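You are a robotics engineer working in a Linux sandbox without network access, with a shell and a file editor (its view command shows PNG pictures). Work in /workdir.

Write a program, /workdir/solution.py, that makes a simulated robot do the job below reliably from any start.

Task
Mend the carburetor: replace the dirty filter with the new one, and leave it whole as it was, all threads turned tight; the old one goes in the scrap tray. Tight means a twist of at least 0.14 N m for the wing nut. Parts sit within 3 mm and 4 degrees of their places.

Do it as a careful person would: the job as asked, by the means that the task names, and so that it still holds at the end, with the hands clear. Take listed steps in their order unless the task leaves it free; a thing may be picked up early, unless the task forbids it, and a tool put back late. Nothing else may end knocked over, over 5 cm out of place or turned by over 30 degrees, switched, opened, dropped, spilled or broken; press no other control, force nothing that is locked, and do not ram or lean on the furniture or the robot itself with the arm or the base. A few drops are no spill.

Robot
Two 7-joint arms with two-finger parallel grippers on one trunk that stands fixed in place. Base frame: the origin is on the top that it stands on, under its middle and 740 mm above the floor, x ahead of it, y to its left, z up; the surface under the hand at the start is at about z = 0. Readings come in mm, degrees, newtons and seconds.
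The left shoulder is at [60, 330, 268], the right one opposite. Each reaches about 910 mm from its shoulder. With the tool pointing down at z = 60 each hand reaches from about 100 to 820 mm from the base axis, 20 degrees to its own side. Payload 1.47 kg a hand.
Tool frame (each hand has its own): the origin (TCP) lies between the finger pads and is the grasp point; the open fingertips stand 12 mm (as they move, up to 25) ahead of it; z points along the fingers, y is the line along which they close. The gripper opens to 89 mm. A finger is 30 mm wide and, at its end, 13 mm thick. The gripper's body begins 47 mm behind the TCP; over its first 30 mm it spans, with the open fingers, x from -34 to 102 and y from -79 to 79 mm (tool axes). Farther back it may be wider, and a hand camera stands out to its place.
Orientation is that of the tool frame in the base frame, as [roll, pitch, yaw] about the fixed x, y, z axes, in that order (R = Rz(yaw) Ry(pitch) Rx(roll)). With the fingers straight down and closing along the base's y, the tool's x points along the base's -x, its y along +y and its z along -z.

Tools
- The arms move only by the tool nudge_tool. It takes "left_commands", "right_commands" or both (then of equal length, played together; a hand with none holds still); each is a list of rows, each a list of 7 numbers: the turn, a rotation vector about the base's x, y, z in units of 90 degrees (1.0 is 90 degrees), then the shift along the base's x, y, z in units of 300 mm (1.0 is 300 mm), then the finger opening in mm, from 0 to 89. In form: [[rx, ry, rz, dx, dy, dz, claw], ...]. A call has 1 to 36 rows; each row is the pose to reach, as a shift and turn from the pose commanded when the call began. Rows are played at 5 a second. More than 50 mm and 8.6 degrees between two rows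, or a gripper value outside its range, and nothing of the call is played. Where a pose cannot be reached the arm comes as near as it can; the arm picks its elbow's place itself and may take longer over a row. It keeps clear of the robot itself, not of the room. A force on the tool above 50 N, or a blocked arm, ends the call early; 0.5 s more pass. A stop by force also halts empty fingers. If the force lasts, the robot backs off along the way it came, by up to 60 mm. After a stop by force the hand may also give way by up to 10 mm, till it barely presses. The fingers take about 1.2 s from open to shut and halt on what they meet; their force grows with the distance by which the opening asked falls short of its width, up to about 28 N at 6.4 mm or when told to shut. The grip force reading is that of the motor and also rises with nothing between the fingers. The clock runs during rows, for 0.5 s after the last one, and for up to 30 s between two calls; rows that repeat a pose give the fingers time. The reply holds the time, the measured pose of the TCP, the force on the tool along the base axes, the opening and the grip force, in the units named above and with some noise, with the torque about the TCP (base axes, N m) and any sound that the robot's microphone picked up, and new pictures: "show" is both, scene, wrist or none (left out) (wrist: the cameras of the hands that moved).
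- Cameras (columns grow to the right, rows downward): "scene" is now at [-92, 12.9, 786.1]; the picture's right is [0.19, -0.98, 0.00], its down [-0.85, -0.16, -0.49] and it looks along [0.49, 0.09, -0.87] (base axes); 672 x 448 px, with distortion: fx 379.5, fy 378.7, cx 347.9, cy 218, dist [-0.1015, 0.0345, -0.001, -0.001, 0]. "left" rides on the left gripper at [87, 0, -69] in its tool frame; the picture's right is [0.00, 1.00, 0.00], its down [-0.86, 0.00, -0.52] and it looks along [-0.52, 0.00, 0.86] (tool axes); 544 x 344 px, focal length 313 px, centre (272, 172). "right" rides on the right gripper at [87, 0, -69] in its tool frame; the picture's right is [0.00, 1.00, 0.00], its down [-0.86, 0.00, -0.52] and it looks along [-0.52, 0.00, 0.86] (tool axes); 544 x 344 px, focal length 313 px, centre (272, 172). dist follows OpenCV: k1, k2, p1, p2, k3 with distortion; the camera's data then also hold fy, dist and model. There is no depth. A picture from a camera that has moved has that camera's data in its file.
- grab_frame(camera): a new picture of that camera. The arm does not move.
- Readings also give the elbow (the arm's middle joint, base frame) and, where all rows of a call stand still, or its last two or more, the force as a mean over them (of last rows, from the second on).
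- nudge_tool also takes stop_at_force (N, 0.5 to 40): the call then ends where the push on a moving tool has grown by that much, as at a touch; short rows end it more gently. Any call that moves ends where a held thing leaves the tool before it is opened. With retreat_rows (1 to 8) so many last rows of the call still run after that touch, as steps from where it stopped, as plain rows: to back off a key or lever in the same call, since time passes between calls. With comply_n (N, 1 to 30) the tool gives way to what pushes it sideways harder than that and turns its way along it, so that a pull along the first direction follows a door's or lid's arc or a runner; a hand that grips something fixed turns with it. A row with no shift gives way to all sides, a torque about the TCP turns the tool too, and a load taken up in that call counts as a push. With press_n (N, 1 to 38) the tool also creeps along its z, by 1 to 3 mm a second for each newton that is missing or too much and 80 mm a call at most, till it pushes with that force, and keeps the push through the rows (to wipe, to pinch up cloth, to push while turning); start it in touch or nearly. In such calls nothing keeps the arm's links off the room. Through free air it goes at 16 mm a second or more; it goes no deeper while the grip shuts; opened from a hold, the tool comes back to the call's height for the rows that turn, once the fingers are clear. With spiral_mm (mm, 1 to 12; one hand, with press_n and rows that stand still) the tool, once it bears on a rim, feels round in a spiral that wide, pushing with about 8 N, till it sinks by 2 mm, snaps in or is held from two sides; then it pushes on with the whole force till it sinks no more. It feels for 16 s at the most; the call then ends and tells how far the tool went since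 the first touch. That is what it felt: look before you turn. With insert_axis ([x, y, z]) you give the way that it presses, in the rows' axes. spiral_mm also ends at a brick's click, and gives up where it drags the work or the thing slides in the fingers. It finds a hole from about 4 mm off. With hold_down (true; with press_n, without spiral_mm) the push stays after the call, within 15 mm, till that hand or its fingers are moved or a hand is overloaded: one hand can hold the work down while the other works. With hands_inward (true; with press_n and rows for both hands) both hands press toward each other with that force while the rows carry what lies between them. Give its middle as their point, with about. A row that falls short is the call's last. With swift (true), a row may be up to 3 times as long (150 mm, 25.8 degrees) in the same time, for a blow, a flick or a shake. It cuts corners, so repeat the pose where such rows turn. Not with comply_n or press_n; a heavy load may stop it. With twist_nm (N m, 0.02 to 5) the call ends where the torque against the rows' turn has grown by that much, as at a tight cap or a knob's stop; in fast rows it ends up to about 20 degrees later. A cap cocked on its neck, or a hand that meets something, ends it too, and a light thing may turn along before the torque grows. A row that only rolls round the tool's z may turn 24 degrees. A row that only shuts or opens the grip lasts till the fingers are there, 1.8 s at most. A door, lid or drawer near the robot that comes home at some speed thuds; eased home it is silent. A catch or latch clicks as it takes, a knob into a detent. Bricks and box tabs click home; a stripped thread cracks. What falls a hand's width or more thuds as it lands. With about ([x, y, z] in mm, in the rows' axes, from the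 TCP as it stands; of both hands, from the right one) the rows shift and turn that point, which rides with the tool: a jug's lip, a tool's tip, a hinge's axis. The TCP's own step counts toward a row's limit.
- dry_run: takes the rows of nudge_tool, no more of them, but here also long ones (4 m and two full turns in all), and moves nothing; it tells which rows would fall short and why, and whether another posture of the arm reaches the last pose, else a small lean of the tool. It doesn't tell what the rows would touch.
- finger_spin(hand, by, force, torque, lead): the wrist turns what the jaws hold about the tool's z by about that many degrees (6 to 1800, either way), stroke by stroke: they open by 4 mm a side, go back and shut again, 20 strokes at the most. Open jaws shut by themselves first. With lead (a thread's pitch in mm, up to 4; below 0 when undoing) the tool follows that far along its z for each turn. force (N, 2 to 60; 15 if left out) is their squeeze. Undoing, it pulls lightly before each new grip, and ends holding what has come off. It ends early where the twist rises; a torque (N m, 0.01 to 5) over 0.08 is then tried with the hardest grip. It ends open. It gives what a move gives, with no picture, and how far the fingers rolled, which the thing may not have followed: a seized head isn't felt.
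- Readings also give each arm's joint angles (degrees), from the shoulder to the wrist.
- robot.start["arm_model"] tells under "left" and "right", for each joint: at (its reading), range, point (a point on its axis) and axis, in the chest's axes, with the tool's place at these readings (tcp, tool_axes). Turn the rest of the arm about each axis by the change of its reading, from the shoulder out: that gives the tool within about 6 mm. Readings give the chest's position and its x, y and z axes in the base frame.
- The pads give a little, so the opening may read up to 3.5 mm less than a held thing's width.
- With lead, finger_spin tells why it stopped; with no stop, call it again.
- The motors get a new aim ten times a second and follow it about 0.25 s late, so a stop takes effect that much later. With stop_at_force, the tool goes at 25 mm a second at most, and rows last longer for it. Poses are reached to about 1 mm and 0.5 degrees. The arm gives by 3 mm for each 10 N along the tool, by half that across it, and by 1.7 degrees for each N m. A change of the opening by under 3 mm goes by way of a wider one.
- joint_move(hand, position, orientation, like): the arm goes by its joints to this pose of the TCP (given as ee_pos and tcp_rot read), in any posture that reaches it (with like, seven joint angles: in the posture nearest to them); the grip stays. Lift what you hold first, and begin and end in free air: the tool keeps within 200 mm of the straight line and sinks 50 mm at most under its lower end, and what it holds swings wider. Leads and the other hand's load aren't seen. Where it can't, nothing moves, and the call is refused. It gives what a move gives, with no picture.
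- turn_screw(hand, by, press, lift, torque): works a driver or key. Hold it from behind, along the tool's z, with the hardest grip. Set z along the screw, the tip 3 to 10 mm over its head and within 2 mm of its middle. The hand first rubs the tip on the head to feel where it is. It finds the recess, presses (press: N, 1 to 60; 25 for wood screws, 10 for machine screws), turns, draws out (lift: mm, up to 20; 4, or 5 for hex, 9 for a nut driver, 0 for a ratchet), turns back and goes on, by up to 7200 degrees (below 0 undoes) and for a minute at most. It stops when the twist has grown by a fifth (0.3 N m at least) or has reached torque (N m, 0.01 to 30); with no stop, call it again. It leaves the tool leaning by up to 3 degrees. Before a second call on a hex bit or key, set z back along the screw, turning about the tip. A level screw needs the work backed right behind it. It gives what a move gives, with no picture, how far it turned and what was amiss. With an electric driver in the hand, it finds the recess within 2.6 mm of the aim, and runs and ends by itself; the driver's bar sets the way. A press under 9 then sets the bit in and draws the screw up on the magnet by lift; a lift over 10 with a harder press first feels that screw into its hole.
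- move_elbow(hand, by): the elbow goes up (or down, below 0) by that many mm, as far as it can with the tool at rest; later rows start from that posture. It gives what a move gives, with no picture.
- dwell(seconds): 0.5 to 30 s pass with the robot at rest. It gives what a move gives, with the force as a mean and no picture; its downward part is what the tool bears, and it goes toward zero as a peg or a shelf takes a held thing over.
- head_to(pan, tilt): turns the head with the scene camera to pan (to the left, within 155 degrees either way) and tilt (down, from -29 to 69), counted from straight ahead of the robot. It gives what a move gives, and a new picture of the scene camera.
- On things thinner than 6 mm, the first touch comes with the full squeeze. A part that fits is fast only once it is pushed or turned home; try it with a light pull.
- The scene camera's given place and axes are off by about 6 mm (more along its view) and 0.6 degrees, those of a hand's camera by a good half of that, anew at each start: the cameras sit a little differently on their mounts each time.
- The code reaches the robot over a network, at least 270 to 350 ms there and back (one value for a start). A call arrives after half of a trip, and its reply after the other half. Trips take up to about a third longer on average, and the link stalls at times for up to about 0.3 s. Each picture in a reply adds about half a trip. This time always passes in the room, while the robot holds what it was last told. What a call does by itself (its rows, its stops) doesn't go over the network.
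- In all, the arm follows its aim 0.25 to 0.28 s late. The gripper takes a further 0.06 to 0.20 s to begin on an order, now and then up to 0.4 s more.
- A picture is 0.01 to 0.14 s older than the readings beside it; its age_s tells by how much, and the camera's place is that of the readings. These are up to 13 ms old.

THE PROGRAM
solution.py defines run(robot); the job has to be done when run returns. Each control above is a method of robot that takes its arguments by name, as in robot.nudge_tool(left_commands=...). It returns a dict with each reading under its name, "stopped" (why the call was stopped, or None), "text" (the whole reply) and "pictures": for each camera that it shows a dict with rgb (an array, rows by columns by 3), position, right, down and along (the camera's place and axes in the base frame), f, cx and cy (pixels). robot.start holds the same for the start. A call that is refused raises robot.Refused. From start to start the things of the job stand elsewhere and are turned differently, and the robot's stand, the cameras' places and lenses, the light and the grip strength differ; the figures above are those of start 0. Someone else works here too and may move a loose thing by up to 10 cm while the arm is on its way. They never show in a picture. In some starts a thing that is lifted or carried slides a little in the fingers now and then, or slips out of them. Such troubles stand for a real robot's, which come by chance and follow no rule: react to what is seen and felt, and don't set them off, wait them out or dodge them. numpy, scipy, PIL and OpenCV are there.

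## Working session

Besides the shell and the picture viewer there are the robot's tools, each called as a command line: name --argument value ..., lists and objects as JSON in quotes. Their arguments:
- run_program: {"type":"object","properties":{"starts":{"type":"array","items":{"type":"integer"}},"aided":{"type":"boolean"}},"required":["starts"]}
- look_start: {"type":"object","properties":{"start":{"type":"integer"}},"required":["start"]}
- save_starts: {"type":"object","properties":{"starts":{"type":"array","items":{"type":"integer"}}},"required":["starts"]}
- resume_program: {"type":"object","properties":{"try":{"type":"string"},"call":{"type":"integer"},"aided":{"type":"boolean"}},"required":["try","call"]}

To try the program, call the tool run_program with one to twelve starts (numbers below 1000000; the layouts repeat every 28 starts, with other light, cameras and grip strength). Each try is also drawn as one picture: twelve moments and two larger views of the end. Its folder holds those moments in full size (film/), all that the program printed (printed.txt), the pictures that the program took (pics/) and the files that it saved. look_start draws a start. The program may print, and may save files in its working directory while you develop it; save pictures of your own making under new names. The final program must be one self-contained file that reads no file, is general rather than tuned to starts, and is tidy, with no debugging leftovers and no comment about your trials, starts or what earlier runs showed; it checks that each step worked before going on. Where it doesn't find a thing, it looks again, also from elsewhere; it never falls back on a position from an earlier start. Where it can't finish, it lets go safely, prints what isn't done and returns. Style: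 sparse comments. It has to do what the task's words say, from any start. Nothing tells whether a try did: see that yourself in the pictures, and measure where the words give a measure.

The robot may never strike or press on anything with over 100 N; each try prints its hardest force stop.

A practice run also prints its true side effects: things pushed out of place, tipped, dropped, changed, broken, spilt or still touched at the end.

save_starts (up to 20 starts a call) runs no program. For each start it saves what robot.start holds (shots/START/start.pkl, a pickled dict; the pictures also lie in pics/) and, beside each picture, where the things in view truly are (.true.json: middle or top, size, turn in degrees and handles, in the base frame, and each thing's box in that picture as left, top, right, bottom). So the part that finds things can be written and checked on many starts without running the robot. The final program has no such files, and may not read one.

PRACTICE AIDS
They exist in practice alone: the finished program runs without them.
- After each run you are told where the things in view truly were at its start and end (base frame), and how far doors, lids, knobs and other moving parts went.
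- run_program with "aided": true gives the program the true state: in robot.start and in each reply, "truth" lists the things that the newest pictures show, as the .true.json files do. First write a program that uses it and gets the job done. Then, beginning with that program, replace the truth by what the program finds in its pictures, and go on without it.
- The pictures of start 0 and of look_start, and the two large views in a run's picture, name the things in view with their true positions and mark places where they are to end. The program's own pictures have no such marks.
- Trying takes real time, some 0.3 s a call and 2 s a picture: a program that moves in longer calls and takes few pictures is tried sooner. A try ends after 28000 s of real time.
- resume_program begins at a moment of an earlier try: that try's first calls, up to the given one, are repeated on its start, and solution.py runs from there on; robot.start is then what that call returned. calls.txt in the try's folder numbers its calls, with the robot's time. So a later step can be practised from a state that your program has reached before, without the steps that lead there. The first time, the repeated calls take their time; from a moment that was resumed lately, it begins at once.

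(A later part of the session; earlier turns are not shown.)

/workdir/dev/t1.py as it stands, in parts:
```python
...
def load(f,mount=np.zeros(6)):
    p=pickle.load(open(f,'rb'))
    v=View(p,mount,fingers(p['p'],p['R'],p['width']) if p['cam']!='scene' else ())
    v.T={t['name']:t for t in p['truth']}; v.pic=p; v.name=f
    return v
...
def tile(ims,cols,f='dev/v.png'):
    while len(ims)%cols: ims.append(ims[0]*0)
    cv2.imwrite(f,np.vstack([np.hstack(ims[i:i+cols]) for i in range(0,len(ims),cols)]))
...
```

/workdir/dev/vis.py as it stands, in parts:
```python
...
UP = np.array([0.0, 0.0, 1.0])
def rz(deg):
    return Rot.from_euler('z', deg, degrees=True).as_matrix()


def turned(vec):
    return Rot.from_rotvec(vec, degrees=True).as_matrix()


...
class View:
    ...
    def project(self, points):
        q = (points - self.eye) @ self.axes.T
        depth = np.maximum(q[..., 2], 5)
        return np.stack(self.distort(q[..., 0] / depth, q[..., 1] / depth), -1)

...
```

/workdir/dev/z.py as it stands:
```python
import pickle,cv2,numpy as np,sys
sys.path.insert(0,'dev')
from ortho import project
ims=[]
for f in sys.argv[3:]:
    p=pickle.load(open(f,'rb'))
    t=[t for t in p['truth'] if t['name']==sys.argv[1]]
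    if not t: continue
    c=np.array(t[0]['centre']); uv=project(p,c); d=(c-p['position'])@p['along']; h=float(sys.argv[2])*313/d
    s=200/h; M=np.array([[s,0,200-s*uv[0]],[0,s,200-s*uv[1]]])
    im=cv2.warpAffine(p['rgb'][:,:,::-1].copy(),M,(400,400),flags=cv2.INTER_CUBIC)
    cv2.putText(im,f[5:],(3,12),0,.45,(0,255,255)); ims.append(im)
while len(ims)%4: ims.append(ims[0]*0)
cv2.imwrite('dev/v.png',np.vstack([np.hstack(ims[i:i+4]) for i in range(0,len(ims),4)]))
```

View /workdir/dev/v.png

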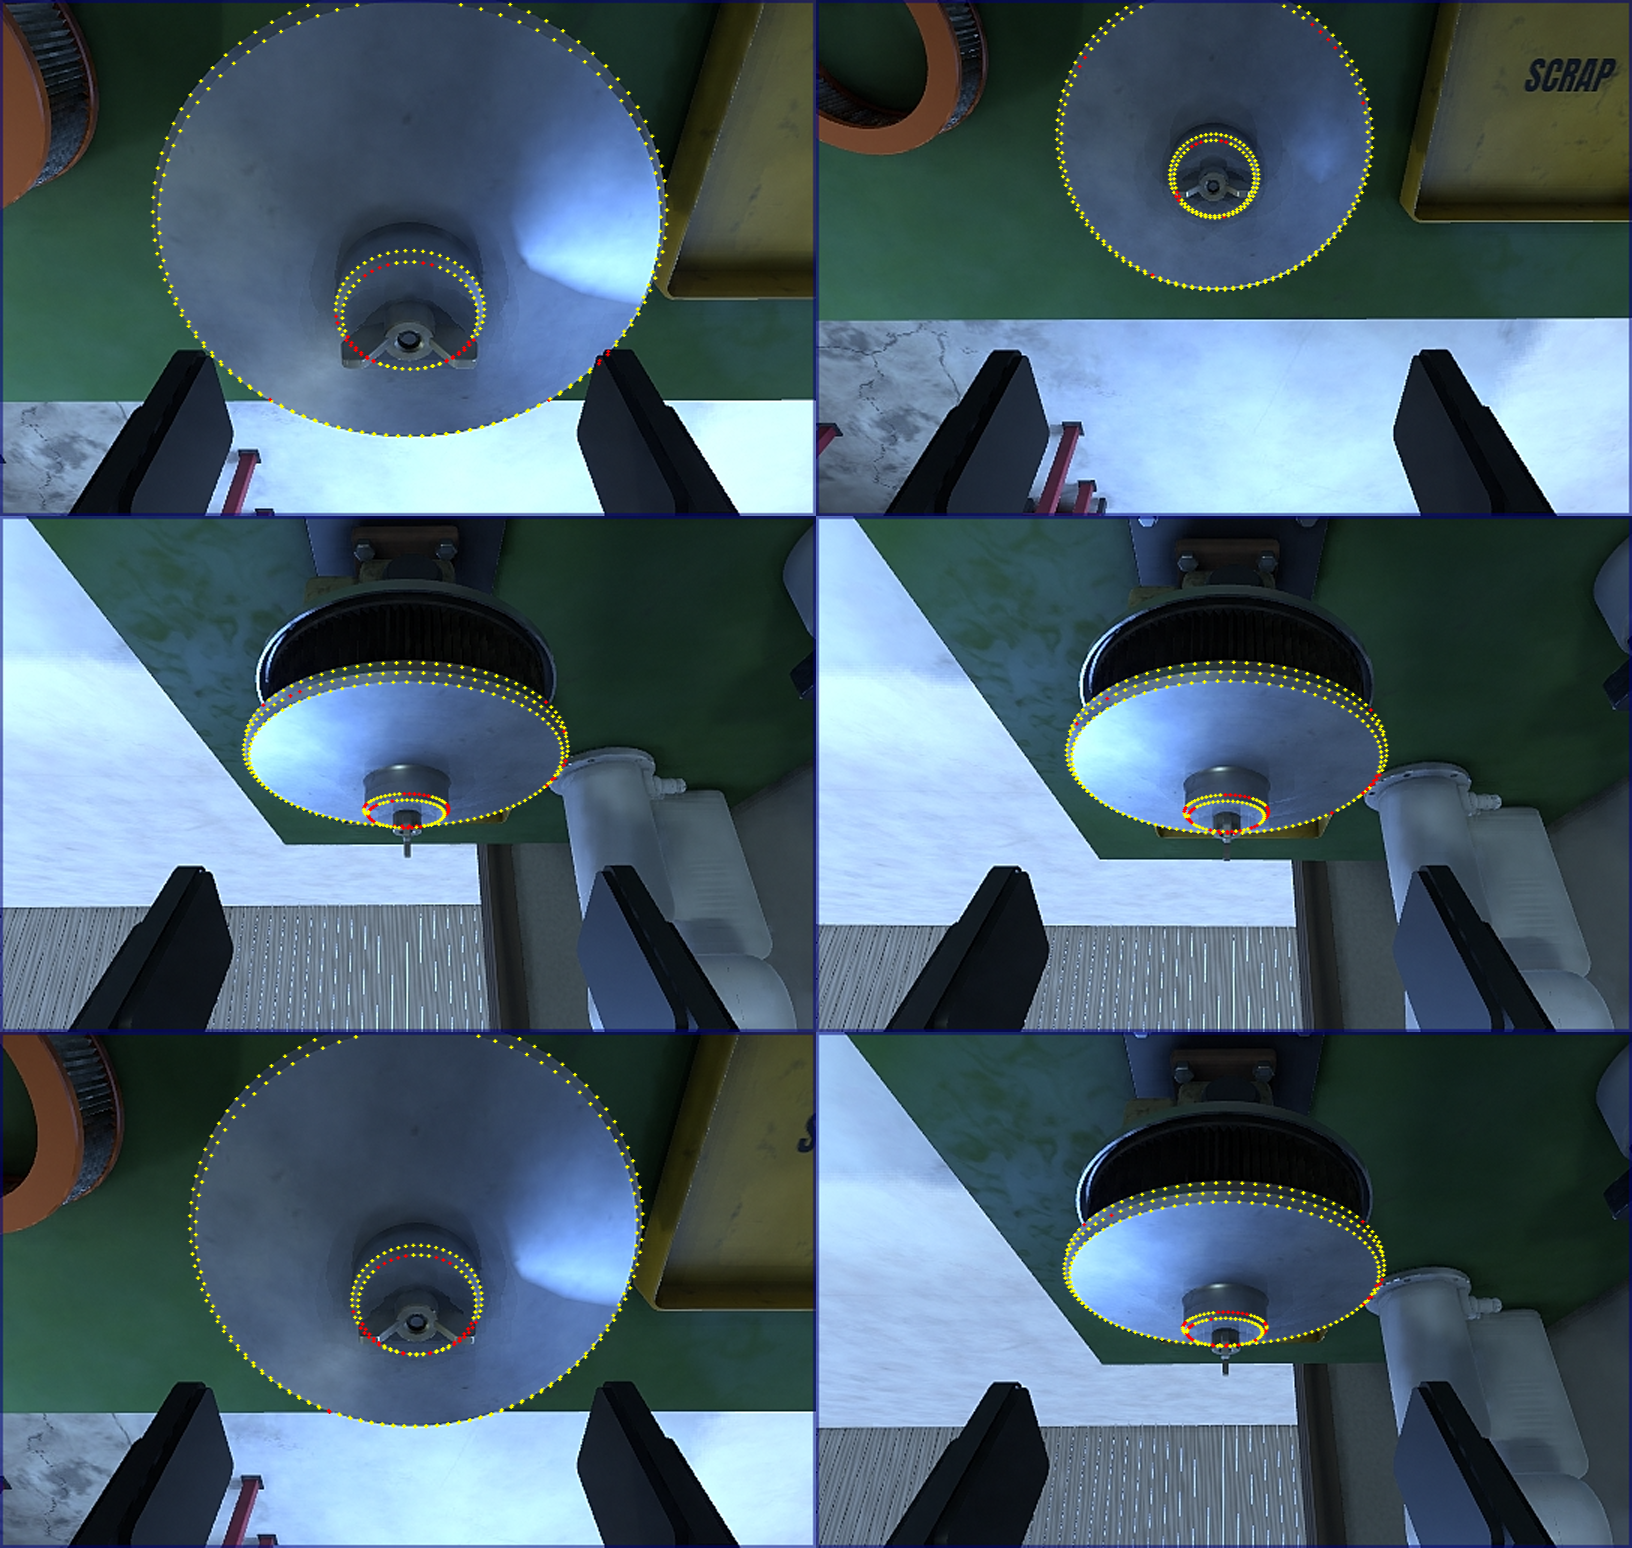

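```bash
cd /workdir && cat > dev/mot0.py <<'E'

DOWN = np.diag([-1.0, 1.0, -1.0])
def unit(d): return np.array([math.cos(math.radians(d)), math.sin(math.radians(d)), 0])
def attitude(yaw, lean): return turned(lean) @ rz(yaw) @ DOWN
def rotvec(m): return Rot.from_matrix(m).as_rotvec(degrees=True)
def near(angle, to, period=360): return to + (angle - to + period / 2) % period - period / 2
def lean_of(axis):
    side = np.cross(UP, axis)
    return side / (np.linalg.norm(side) + 1e-12) * math.degrees(math.acos(np.clip(axis[2], -1, 1)))
def split(m, yaw):
    lean = lean_of(-m[:, 2])
    level = turned(lean).T @ m
    return near(math.degrees(math.atan2(-level[1, 0], -level[0, 0])), yaw), lean
import pickle
PICS = []
class Hand:
    def __init__(s, robot, side):
        s.robot, s.side = robot, side
        s.read(robot.start)
        s.claw = 0.0 if robot.start[side + '_gripper_force'] > 5 else s.width
        s.aim, s.turn = s.pos, s.axes
        j = robot.start[side + '_joint angles']
        d = s.pos[:2] - [60, 330 if side == 'left' else -330]
        phi = math.degrees(math.atan2(d[1], d[0]))
        s.yaw, s.lean = split(s.axes, -180 + phi - j[6] if side == 'right' else 180 + phi + j[6])
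    def read(s, r):
        s.reply = r
        s.pos = np.array(r[s.side + '_ee_pos'], float)
        s.axes = Rot.from_euler('xyz', r[s.side + '_tcp_rot'], degrees=True).as_matrix()
        s.width = r[s.side + '_gripper_width']
        s.force = np.array(r.get(s.side + '_mean force', r[s.side + '_force']))
        return r
    def truth(s, name):
        for t in s.reply.get('truth') or []:
            if t['name'] == name: return t
    def log(s, what):
        r = s.reply
        print(s.side[0], what, '->', s.pos.tolist(), f'a {s.yaw:.0f} w', s.width, 'F', np.round(s.force, 1).tolist(), 'j', np.round(r[s.side + '_joint angles']).astype(int).tolist(), 'el', r[s.side + '_elbow'][0], 't', r['t'])
        std = ('t:', 'left_', 'right_', 'chest', 'head', 'right joints', 'left joints', 'pictures')
        for l in r['text'].split('\n'):
            if not l.startswith(std): print('     >>', l)
    def move(s, to=None, yaw=None, lean=None, claw=None, step=35.0, swing=8.0, hold=1, **options):
        to = s.aim if to is None else np.asarray(to, float)
        yaw = s.yaw if yaw is None else yaw
        lean = s.lean if lean is None else np.asarray(lean, float)
        s.claw = s.claw if claw is None else claw
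        shift, spin, tip = to - s.aim, yaw - s.yaw, lean - s.lean
        n = max(1, math.ceil(np.linalg.norm(shift) / step), math.ceil((abs(spin) + np.linalg.norm(tip)) / swing))
        if n + hold > 36:
            return (s.move(s.aim + shift / 2, s.yaw + spin / 2, s.lean + tip / 2, None, step, swing, 0, **options)
                    or s.move(to, yaw, lean, None, step, swing, hold, **options))
        drift = rotvec(attitude(s.yaw, s.lean).T @ s.turn)
        rows = []
        for f in np.arange(1, n + 1) / n:
            turn = attitude(s.yaw + f * spin, s.lean + f * tip) @ turned(drift * (1 - f))
            rows.append([*map(float, rotvec(turn @ s.turn.T) / 90), *map(float, shift * f / 300), float(s.claw)])
        r = s.read(s.robot.nudge_tool(**{s.side + '_commands': rows + rows[-1:] * hold}, **options))
        if r['stopped']:
            s.aim, s.turn = s.pos, s.axes
            s.yaw, s.lean = split(s.axes, s.yaw + spin / 2)
        else:
            s.aim, s.turn, s.yaw, s.lean = to, attitude(yaw, lean), yaw, lean
            s.aim = s.aim + 0.25 * (s.pos - s.aim)
            s.turn = turned(0.25 * rotvec(s.axes @ s.turn.T)) @ s.turn
        s.log(f'move {np.round(to, 1).tolist()} {options or ""}')
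        return r['stopped']
    def grip(s, claw):
        s.claw = claw
        s.read(s.robot.nudge_tool(**{s.side + '_commands': [[0, 0, 0, 0, 0, 0, claw]] * 2}))
        s.log(f'grip {claw}')
    def home(s):
        m = 1 if s.side == 'right' else -1
        p, a = np.array([330., -560. * m, 380.]), -110. * m
        rot = Rot.from_matrix(rz(a) @ DOWN).as_euler('xyz', degrees=True)
        s.read(s.robot.joint_move(hand=s.side, position=p.tolist(), orientation=rot.tolist(), like=[-40, -15, 0, 105, 0, 90, -110]))
        s.aim, s.turn, s.yaw, s.lean = p, rz(a) @ DOWN, a, np.zeros(3)
        s.log('home')
    def snap(s, name, cam=None):
        cam = cam or s.side
        r = s.robot.grab_frame(camera=cam); s.reply['truth'] = r.get('truth')
        pickle.dump(dict(r['pictures'][cam], p=s.pos, R=s.axes, width=s.width, cam=cam, truth=r.get('truth')), open(f'{len(PICS):02d}_{name}.pkl', 'wb'))
        PICS.append(name)
E
cat > dev/x1.py <<'E'
def run(robot):
    L, h = Hand(robot, 'left'), Hand(robot, 'right')
    h.claw = 0
    L.home()
    s = np.array([420., -100, 0]); Z = np.zeros(3)
    def nut():
        h.snap('where', 'scene'); t = h.truth('wing nut')
        if t is None: h.snap('where'); t = h.truth('wing nut')
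        print('NUT', t); return t
    h.move(s + 270 * UP); h.move(s + 200 * UP); h.grip(40)
    for k in range(7):
        h.move(claw=70, lean=Z)
        t = nut(); c = np.array(t['centre']); b = c * [1, 1, 0]
        if k == 0:
            for a in (-180, -150):
                h.move(b + 120 * UP, a, Z); h.move(b + 20 * unit(a) + 50 * UP, a, -20 * unit(a + 90)); h.snap('side')
                h.move(b + 120 * UP, a, Z)
        for a in (-180, -90):
            h.move(b + 20 * unit(a) + 80 * UP, a); h.snap('rest')
        a = near(t['yaw'] + (0 if k % 2 == 0 else 90), -150, 180)
        h.move(b + 60 * UP, a, claw=56); h.move(b + 26 * UP, step=5, stop_at_force=5); h.grip(0); h.move(b + 60 * UP); h.snap('held')
        print('HELD', h.truth('wing nut'))
        h.move(s + 200 * UP, lean=[15, 30, 25, 35, 20, 10, 0][k] * unit([-90, -180, -90, -130, -90, -180, 0][k])); h.grip(60)
E
cat dev/vis.py dev/mot0.py dev/x1.py > solution.py
```

```text
(no output)
```

resume_program --try "007_start1" --call 104 --aided true

```text
start 1: the program ran to its end; ended at 382 s after 103 calls; force stops 6, the hardest at 66 N; side effects: none; picture: runs/015_start1/film.png
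truly, at the start (base frame, mm): new filter middle [249.0, -228.0, 25.0], turned -10.0 degrees; air cleaner top middle [300.0, 30.0, 159.0], turned 90.0 degrees; wing nut middle [300.0, 30.0, 184.0], turned 90.0 degrees; dirty filter middle [300.0, 30.0, 123.0], turned 90.0 degrees; air scrap top [280.0, 310.0, 4.0], turned 90.0 degrees
truly, at the end (base frame, mm): new filter middle [248.0, -228.0, 25.0], turned -10.0 degrees; air cleaner top middle [131.0, 178.0, 21.0], turned -82.0 degrees; wing nut middle [338.0, -92.0, 7.0], turned -49.0 degrees; dirty filter middle [271.0, 54.0, 129.0], turned 69.0 degrees; air scrap top [280.0, 311.0, 4.0], turned 90.0 degrees
 -0.3] j [-2, -2, 38, 123, -8, 65, -26] el 92.3 t 357.9
     >> stops so far: 5, the hardest at 55 N
r grip 60 -> [418.5, -99.0, 198.5] a -114 w 59.9 F [-0.0, 0.1, -0.1] j [-2, -2, 38, 123, -8, 65, -26] el 92.3 t 359.9
     >> heard: thud
     >> stops so far: 5, the hardest at 55 N
r move [419.6, -99.7, 199.7]  -> [418.9, -99.9, 199.8] a -114 w 70.0 F [0.4, 0.4, -0.1] j [-2, -8, 34, 129, 5, 58, -37] el 64.6 t 361.4
     >> stops so far: 5, the hardest at 55 N
NUT {'name': 'wing nut', 'centre': [338.0, -92.0, 7.0], 'size': [38.0, 14.0, 19.0], 'yaw': -49.0, 'tilt': 90, 'foot_top_z': [0.0, 14.0]}
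r move [318.0, -92.0, 80.0]  -> [323.7, -92.4, 84.9] a -180 w 73.1 F [7.5, -3.6, 7.5] j [-3, -11, 46, 152, 14, 35, 32] el 45.7 t 365.3
     >> stops so far: 5, the hardest at 55 N
r move [338.0, -112.0, 80.0]  -> [337.3, -112.7, 80.3] a -90 w 70.0 F [-0.1, -0.2, -0.4] j [6, -8, 32, 152, 7, 35, -58] el 61.2 t 369.3
     >> stops so far: 5, the hardest at 55 N
r move [338.0, -92.0, 60.0]  -> [321.6, -119.1, 56.7] a -173 w 55.7 F [-0.4, -0.8, -0.7] j [2, -7, 38, 157, 13, 28, 22] el 66.8 t 373.1
     >> stops so far: 6, the hardest at 66 N
     >> stopped in row 13 (right hand): the force on the tool passed its limit at 66 N (the readings are from after the stop); the commanded pose is now the measured one
r move [338.0, -92.0, 26.0] {'stop_at_force': 5} -> [322.3, -121.3, 54.8] a -174 w 60.5 F [1.0, -3.4, -3.2] j [1, -6, 38, 156, 11, 29, 24] el 70.3 t 374.4
     >> stops so far: 6, the hardest at 66 N
     >> stopped in row 2 (right hand): the force on the tool changed by as much as was asked; the commanded pose now lies on the row's line, as far along as the tool got
r grip 0 -> [322.5, -118.2, 56.9] a -174 w 0.2 F [-0.1, -0.1, -0.2] j [2, -6, 38, 156, 12, 30, 24] el 68.4 t 376.4
     >> stops so far: 6, the hardest at 66 N
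r move [338.0, -92.0, 60.0]  -> [338.0, -91.6, 63.2] a -174 w 0.2 F [-1.9, -9.2, 2.4] j [1, -2, 40, 150, 6, 31, 30] el 87.8 t 377.7
     >> stops so far: 6, the hardest at 66 N
HELD {'name': 'wing nut', 'centre': [338.0, -92.0, 7.0], 'size': [38.0, 14.0, 19.0], 'yaw': -49.0, 'tilt': 90, 'foot_top_z': [0.0, 14.0]}
r move [420.0, -100.0, 200.0]  -> [418.3, -96.8, 201.6] a -174 w 0.2 F [1.0, 0.1, -0.9] j [-2, -8, 34, 129, 5, 58, 23] el 62.2 t 380.2
     >> stops so far: 6, the hardest at 66 N
r grip 60 -> [418.4, -97.1, 201.4] a -174 w 59.9 F [-0.1, -0.2, 0.0] j [-2, -8, 34, 129, 5, 58, 23] el 62.2 t 382.3
     >> stops so far: 6, the hardest at 66 N
```

```bash
cd /workdir && grep -v "so far" runs/015_start1/printed.txt | sed 's/, /,/g' | cut -c1-200 | head -75
```

```text
l home -> [329.8,559.7,380.0] a 110 w 88.6 F [-0.3,0.5,0.7] j [-33,-23,-6,114,-2,89,-108] el 2.4 t 212.0
r move [420.0,-100.0,270.0]  -> [419.7,-98.7,269.2] a -90 w 15.5 F [-0.2,0.5,-0.5] j [21,-10,11,120,2,69,-59] el 57.2 t 214.3
r move [420.0,-100.0,200.0]  -> [419.6,-97.6,199.4] a -90 w 15.5 F [0.4,-0.4,-1.4] j [21,-6,11,128,1,58,-58] el 76.7 t 215.7
r grip 40 -> [419.7,-97.8,199.5] a -90 w 39.6 F [0.0,-0.2,0.1] j [21,-6,11,128,1,58,-58] el 76.7 t 217.4
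     >> heard: thud
r move [419.9,-99.4,199.8]  -> [420.8,-98.8,199.2] a -90 w 69.4 F [-0.7,0.8,-0.9] j [21,-6,11,128,1,58,-58] el 75.9 t 218.6
NUT {'name': 'wing nut','centre': [420.0,-97.0,10.0],'size': [38.0,14.0,19.0],'yaw': -86.0,'tilt': 0,'foot_top_z': [0.0,19.0]}
r move [420.0,-97.0,120.0]  -> [422.2,-97.9,119.7] a -180 w 69.4 F [-0.4,0.8,0.3] j [19,2,14,134,-1,44,34] el 113.8 t 222.6
r move [400.0,-97.0,50.0]  -> [399.5,-97.5,48.9] a -180 w 69.4 F [-0.1,0.2,-0.3] j [17,19,13,124,7,55,25] el 192.6 t 224.2
r move [420.0,-97.0,120.0]  -> [419.4,-95.8,119.8] a -180 w 69.4 F [0.4,-0.2,0.0] j [20,1,14,135,0,44,33] el 111.7 t 226.4
r move [420.0,-97.0,120.0]  -> [420.8,-97.4,120.3] a -150 w 69.4 F [-0.3,-0.5,-0.4] j [19,2,14,134,0,44,3] el 111.7 t 228.2
r move [402.7,-107.0,50.0]  -> [403.1,-106.9,49.2] a -150 w 69.4 F [0.3,-0.5,-0.3] j [20,20,13,122,-4,59,6] el 194.2 t 229.9
r move [420.0,-97.0,120.0]  -> [422.0,-97.2,121.3] a -150 w 69.4 F [0.2,0.1,-0.4] j [19,2,14,134,-1,44,3] el 111.1 t 232.1
r move [400.0,-97.0,80.0]  -> [399.7,-96.4,80.1] a -180 w 69.4 F [-0.1,-0.1,0.0] j [20,4,14,140,-1,36,36] el 121.2 t 233.9
r move [420.0,-117.0,80.0]  -> [420.3,-117.8,81.0] a -90 w 69.4 F [-0.3,-0.6,0.1] j [14,5,17,139,-2,37,-58] el 129.0 t 237.8
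r move [420.0,-97.0,60.0]  -> [420.6,-98.7,60.7] a -86 w 55.8 F [-0.4,0.2,-0.9] j [15,9,17,137,-5,34,-58] el 150.0 t 239.6
r move [420.0,-97.0,26.0] {'stop_at_force': 5} -> [420.2,-98.0,25.7] a -86 w 55.8 F [0.4,0.0,-1.1] j [16,15,16,138,-9,28,-55] el 176.6 t 242.1
r grip 0 -> [420.0,-98.1,25.4] a -86 w 14.5 F [0.1,0.1,-0.1] j [16,15,16,138,-9,28,-55] el 176.6 t 244.3
r move [420.0,-97.0,60.0]  -> [420.3,-97.7,61.0] a -86 w 14.5 F [0.2,0.1,-0.1] j [15,10,18,137,-5,34,-57] el 148.0 t 245.6
HELD {'name': 'wing nut','centre': [420.0,-97.0,45.0],'size': [38.0,14.0,19.0],'yaw': -86.0,'tilt': 0,'foot_top_z': [35.0,54.0]}
r move [420.0,-100.0,200.0]  -> [419.1,-100.8,199.7] a -86 w 14.5 F [0.5,-0.6,0.2] j [16,-15,19,141,-5,41,-55] el 27.6 t 247.9
r grip 60 -> [419.2,-100.8,199.3] a -86 w 59.6 F [-0.1,0.3,-0.1] j [16,-15,19,141,-5,41,-55] el 27.6 t 249.8
r move [419.8,-100.2,199.9]  -> [419.8,-100.1,199.9] a -86 w 69.8 F [-0.5,-0.8,0.1] j [17,-6,16,129,2,58,-63] el 73.0 t 251.2
NUT {'name': 'wing nut','centre': [208.0,-106.0,6.0],'size': [38.0,14.0,19.0],'yaw': -118.0,'tilt': 120,'foot_top_z': [-5.0,17.0]}
r move [188.0,-106.0,80.0]  -> [187.3,-105.3,78.4] a -180 w 69.8 F [1.1,0.2,-0.7] j [26,-33,42,168,32,42,38] el -66.8 t 255.2
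r move [208.0,-126.0,80.0]  -> [209.2,-126.6,80.2] a -90 w 69.8 F [0.9,-0.7,-1.2] j [39,-30,18,171,14,39,-46] el -28.7 t 259.2
r move [208.0,-106.0,60.0]  -> [208.3,-117.6,76.4] a -135 w 55.7 F [-1.0,-0.8,-0.4] j [34,-32,28,172,24,34,-6] el -49.8 t 262.0
     >> stopped in row 8 (right hand): the force on the tool passed its limit at 50 N (the readings are from after the stop); the commanded pose is now the measured one
r move [208.0,-106.0,26.0] {'stop_at_force': 5} -> [209.3,-115.5,78.9] a -135 w 55.7 F [-0.4,-0.2,1.3] j [34,-32,28,172,24,35,-5] el -48.8 t 263.3
     >> stopped in row 2 (right hand): the force on the tool changed by as much as was asked; the commanded pose now lies on the row's line,as far along as the tool got
r grip 0 -> [209.7,-116.0,79.2] a -135 w 0.0 F [-1.3,-0.9,2.9] j [34,-32,28,172,24,35,-6] el -48.8 t 265.3
r move [208.0,-106.0,60.0]  -> [211.7,-110.8,77.2] a -135 w 0.0 F [-0.4,-0.5,1.3] j [35,-31,28,172,25,32,-6] el -45.8 t 266.5
     >> stopped in row 2 (right hand): the force on the tool passed its limit at 50 N (the readings are from after the stop); the commanded pose is now the measured one
HELD {'name': 'wing nut','centre': [208.0,-106.0,6.0],'size': [38.0,14.0,19.0],'yaw': -118.0,'tilt': 120,'foot_top_z': [-5.0,17.0]}
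r move [420.0,-100.0,200.0]  -> [418.7,-100.2,201.5] a -135 w 0.0 F [0.5,0.4,-0.4] j [12,11,34,110,-26,85,11] el 148.7 t 269.4
r grip 60 -> [418.3,-100.3,202.1] a -135 w 60.1 F [0.2,-0.1,0.2] j [12,11,34,110,-26,85,11] el 149.0 t 271.5
r move [419.7,-100.0,200.4]  -> [419.0,-99.3,200.7] a -135 w 70.2 F [0.3,-0.9,-0.8] j [4,-7,28,128,4,58,-15] el 69.8 t 273.3
NUT {'name': 'wing nut','centre': [208.0,-106.0,6.0],'size': [38.0,14.0,19.0],'yaw': -118.0,'tilt': 120,'foot_top_z': [-5.0,17.0]}
r move [188.0,-106.0,80.0]  -> [186.4,-106.9,80.4] a -180 w 70.2 F [-0.3,-0.4,-0.2] j [22,-36,46,168,37,45,35] el -84.6 t 276.5
r move [208.0,-126.0,80.0]  -> [208.5,-126.2,79.2] a -90 w 70.2 F [0.2,-0.6,-0.3] j [36,-30,23,171,18,39,-48] el -37.3 t 280.5
r move [208.0,-106.0,60.0]  -> [205.5,-115.4,60.7] a -118 w 56.2 F [-32.3,-27.6,14.1] j [37,-30,31,176,28,25,-25] el -40.5 t 282.8
r move [208.0,-106.0,26.0] {'stop_at_force': 5} -> [205.8,-115.2,61.1] a -115 w 56.2 F [-4.8,-3.4,4.3] j [38,-30,30,177,29,23,-26] el -45.1 t 284.1
     >> stopped in row 2 (right hand): the force on the tool changed by as much as was asked; the commanded pose now lies on the row's line,as far along as the tool got
r grip 0 -> [205.6,-115.3,61.2] a -115 w 0.1 F [-3.7,-4.2,3.5] j [38,-30,30,177,29,23,-25] el -45.1 t 286.3
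r move [208.0,-106.0,60.0]  -> [205.3,-111.4,58.8] a -115 w 0.1 F [-9.9,-15.3,4.7] j [40,-29,30,178,31,20,-26] el -36.6 t 287.6
HELD {'name': 'wing nut','centre': [208.0,-106.0,6.0],'size': [38.0,14.0,19.0],'yaw': -118.0,'tilt': 120,'foot_top_z': [-5.0,17.0]}
r move [420.0,-100.0,200.0]  -> [419.2,-98.7,200.6] a -115 w 0.1 F [0.1,0.0,-1.2] j [2,-21,35,147,-7,33,-22] el -6.4 t 290.8
r grip 60 -> [419.5,-98.6,200.7] a -115 w 60.6 F [0.0,-0.1,0.0] j [2,-21,35,146,-7,33,-22] el -6.4 t 293.1
r move [419.8,-99.7,200.2]  -> [420.0,-98.3,199.5] a -115 w 70.2 F [-0.1,-0.4,0.1] j [4,-6,28,127,3,59,-35] el 74.1 t 294.9
NUT {'name': 'wing nut','centre': [208.0,-106.0,6.0],'size': [38.0,14.0,19.0],'yaw': -118.0,'tilt': 120,'foot_top_z': [-5.0,17.0]}
r move [188.0,-106.0,80.0]  -> [188.7,-106.1,78.7] a -180 w 70.2 F [0.6,0.6,-0.8] j [19,-35,48,167,39,45,32] el -87.5 t 298.3
r move [208.0,-126.0,80.0]  -> [208.7,-125.8,80.4] a -90 w 70.2 F [0.4,0.3,-0.1] j [32,-31,28,170,21,40,-51] el -44.4 t 302.2
r move [208.0,-106.0,60.0]  -> [208.2,-106.5,60.0] a -208 w 56.6 F [0.6,0.0,-0.3] j [10,-30,55,167,41,39,55] el -65.8 t 306.8
r move [208.0,-106.0,26.0] {'stop_at_force': 5} -> [208.0,-105.1,25.9] a -208 w 56.6 F [-0.3,0.6,0.1] j [6,-16,59,168,37,25,59] el -0.8 t 309.3
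r grip 0 -> [208.1,-105.1,26.0] a -208 w 37.4 F [-0.1,-0.1,0.1] j [6,-16,59,168,37,25,59] el -0.8 t 311.1
r move [208.0,-106.0,60.0]  -> [209.5,-105.8,60.7] a -208 w 37.4 F [0.5,0.0,0.4] j [12,-28,53,167,38,38,57] el -56.5 t 312.4
HELD {'name': 'wing nut','centre': [209.0,-106.0,41.0],'size': [38.0,14.0,19.0],'yaw': -116.0,'tilt': 118,'foot_top_z': [30.0,52.0]}
r move [420.0,-100.0,200.0]  -> [420.5,-98.4,200.0] a -208 w 37.4 F [1.0,0.6,0.8] j [-33,-33,75,137,-4,47,72] el -39.1 t 315.6
r grip 60 -> [420.4,-99.2,199.8] a -208 w 59.7 F [0.0,0.1,-0.1] j [-32,-33,75,137,-4,47,72] el -36.5 t 317.2
     >> heard: thud
r move [420.1,-99.6,200.0]  -> [420.4,-99.0,199.8] a -208 w 69.6 F [0.1,-0.1,0.2] j [-27,-12,57,128,12,58,51] el 52.9 t 319.3
NUT {'name': 'wing nut','centre': [336.0,-96.0,6.0],'size': [38.0,14.0,19.0],'yaw': -24.0,'tilt': 120,'foot_top_z': [-5.0,17.0]}
r move [316.0,-96.0,80.0]  -> [346.9,-101.5,104.7] a -186 w 69.6 F [-0.3,-0.2,-0.6] j [-13,-15,52,150,24,38,26] el 26.4 t 321.9
     >> stopped in row 6 (right hand): the force on the tool passed its limit at 50 N (the readings are from after the stop); the commanded pose is now the measured one
r move [336.0,-116.0,80.0]  -> [335.3,-116.1,81.3] a -90 w 69.9 F [-0.1,0.0,-0.1] j [4,-11,34,156,18,31,-67] el 42.9 t 325.9
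r move [336.0,-96.0,60.0]  -> [328.7,-117.7,60.5] a -168 w 56.7 F [-1.4,-2.7,0.1] j [-7,-10,47,158,28,26,3] el 50.4 t 329.6
     >> stopped in row 12 (right hand): the force on the tool passed its limit at 53 N (the readings are from after the stop); the commanded pose is now the measured one
r move [336.0,-96.0,26.0] {'stop_at_force': 5} -> [328.6,-119.0,60.3] a -168 w 57.6 F [0.6,-3.9,-1.3] j [-8,-10,48,158,25,27,5] el 51.5 t 330.8
     >> stopped in row 2 (right hand): the force on the tool changed by as much as was asked; the commanded pose now lies on the row's line,as far along as the tool got
r grip 0 -> [328.8,-117.0,61.9] a -168 w 0.0 F [0.2,-1.1,-0.2] j [-8,-10,48,157,26,27,5] el 51.5 t 332.8
r move [336.0,-96.0,60.0]  -> [336.5,-95.1,60.7] a -168 w 0.0 F [-0.1,0.0,-0.4] j [-10,-5,50,154,18,26,12] el 74.7 t 334.1
HELD {'name': 'wing nut','centre': [336.0,-96.0,6.0],'size': [38.0,14.0,19.0],'yaw': -24.0,'tilt': 120,'foot_top_z': [-5.0,17.0]}
r move [420.0,-100.0,200.0]  -> [421.0,-99.1,202.3] a -168 w 0.0 F [-0.2,-0.3,1.2] j [-12,-24,48,144,10,37,17] el -17.4 t 336.7
r grip 60 -> [420.8,-99.1,201.8] a -168 w 59.7 F [0.1,-0.1,-0.2] j [-12,-24,48,144,10,37,17] el -17.4 t 338.9
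r move [420.2,-99.8,200.6]  -> [420.8,-99.4,201.1] a -168 w 69.6 F [1.1,0.1,0.1] j [-15,-9,46,128,8,58,14] el 61.6 t 340.6
```

View /workdir/runs/015_start1/film.png

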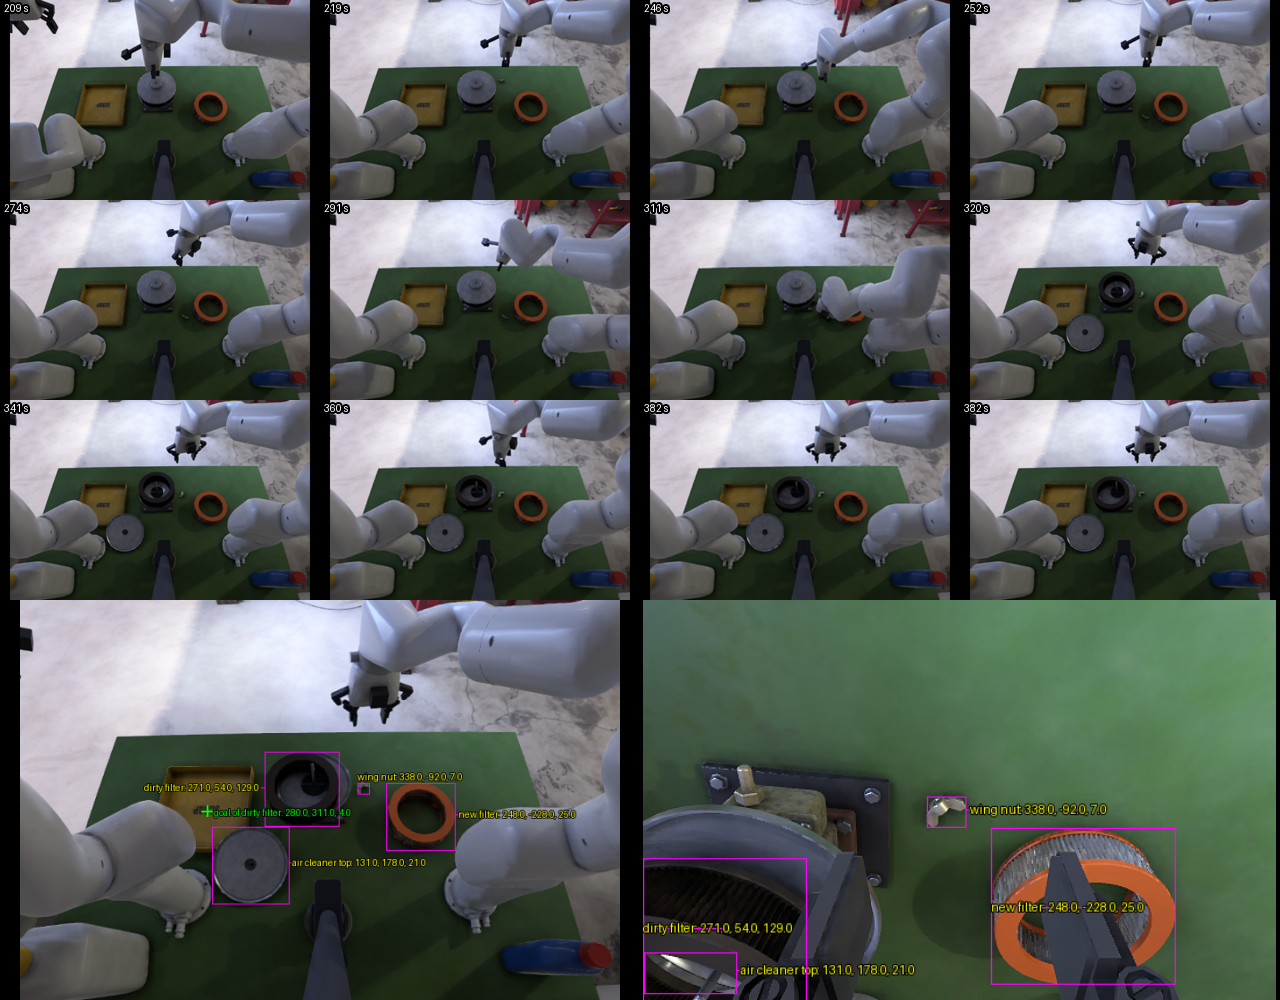

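```bash
cd /workdir && ls runs/015_start1/*.pkl | xargs -n1 basename | tr '\n' ' '; cat > dev/t4.py <<'E'
from t2 import *
ms=pickle.load(open('dev/mounts.pkl','rb'))
ims=[]
for f in sorted(glob.glob('runs/015_start1/*side.pkl')):
    v=load(f,ms[2]); t=v.T['wing nut']; c=np.array(t['centre'])*[1,1,0]; R=rz(t['yaw'])
    for yy in (1.75,-1.75):
        X,Z=np.meshgrid(np.arange(-24,24,.06),np.arange(26,-6,-.06))
        P=np.stack([X,0*X+yy,Z],-1)@R.T+c
        if (v.eye-c)@R[:,1]*yy<0: continue
        uv=v.project(P).astype(np.float32)
        im=cv2.remap(v.pic['rgb'],uv[...,0],uv[...,1],cv2.INTER_CUBIC)[:,:,::-1].copy()
        for x in range(-20,21,5):
            for z in range(0,21,5): cv2.circle(im,(int((x+24)/.06),int((26-z)/.06)),2,(0,0,255),-1)
        ims.append(im)
tile(ims,2,'dev/v2.png')
E
python dev/t4.py; python dev/z.py "wing nut" 28 runs/015_start1/*side.pkl runs/015_start1/*rest.pkl
```

```text
00_where.pkl 01_side.pkl 02_side.pkl 03_rest.pkl 04_rest.pkl 05_held.pkl 06_where.pkl 07_rest.pkl 08_rest.pkl 09_held.pkl 10_where.pkl 11_rest.pkl 12_rest.pkl 13_held.pkl 14_where.pkl 15_rest.pkl 16_rest.pkl 17_held.pkl 18_where.pkl 19_rest.pkl 20_rest.pkl 21_held.pkl 22_where.pkl 23_rest.pkl 24_rest.pkl 25_held.pkl 26_where.pkl 27_rest.pkl 28_rest.pkl 29_held.pkl 
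```

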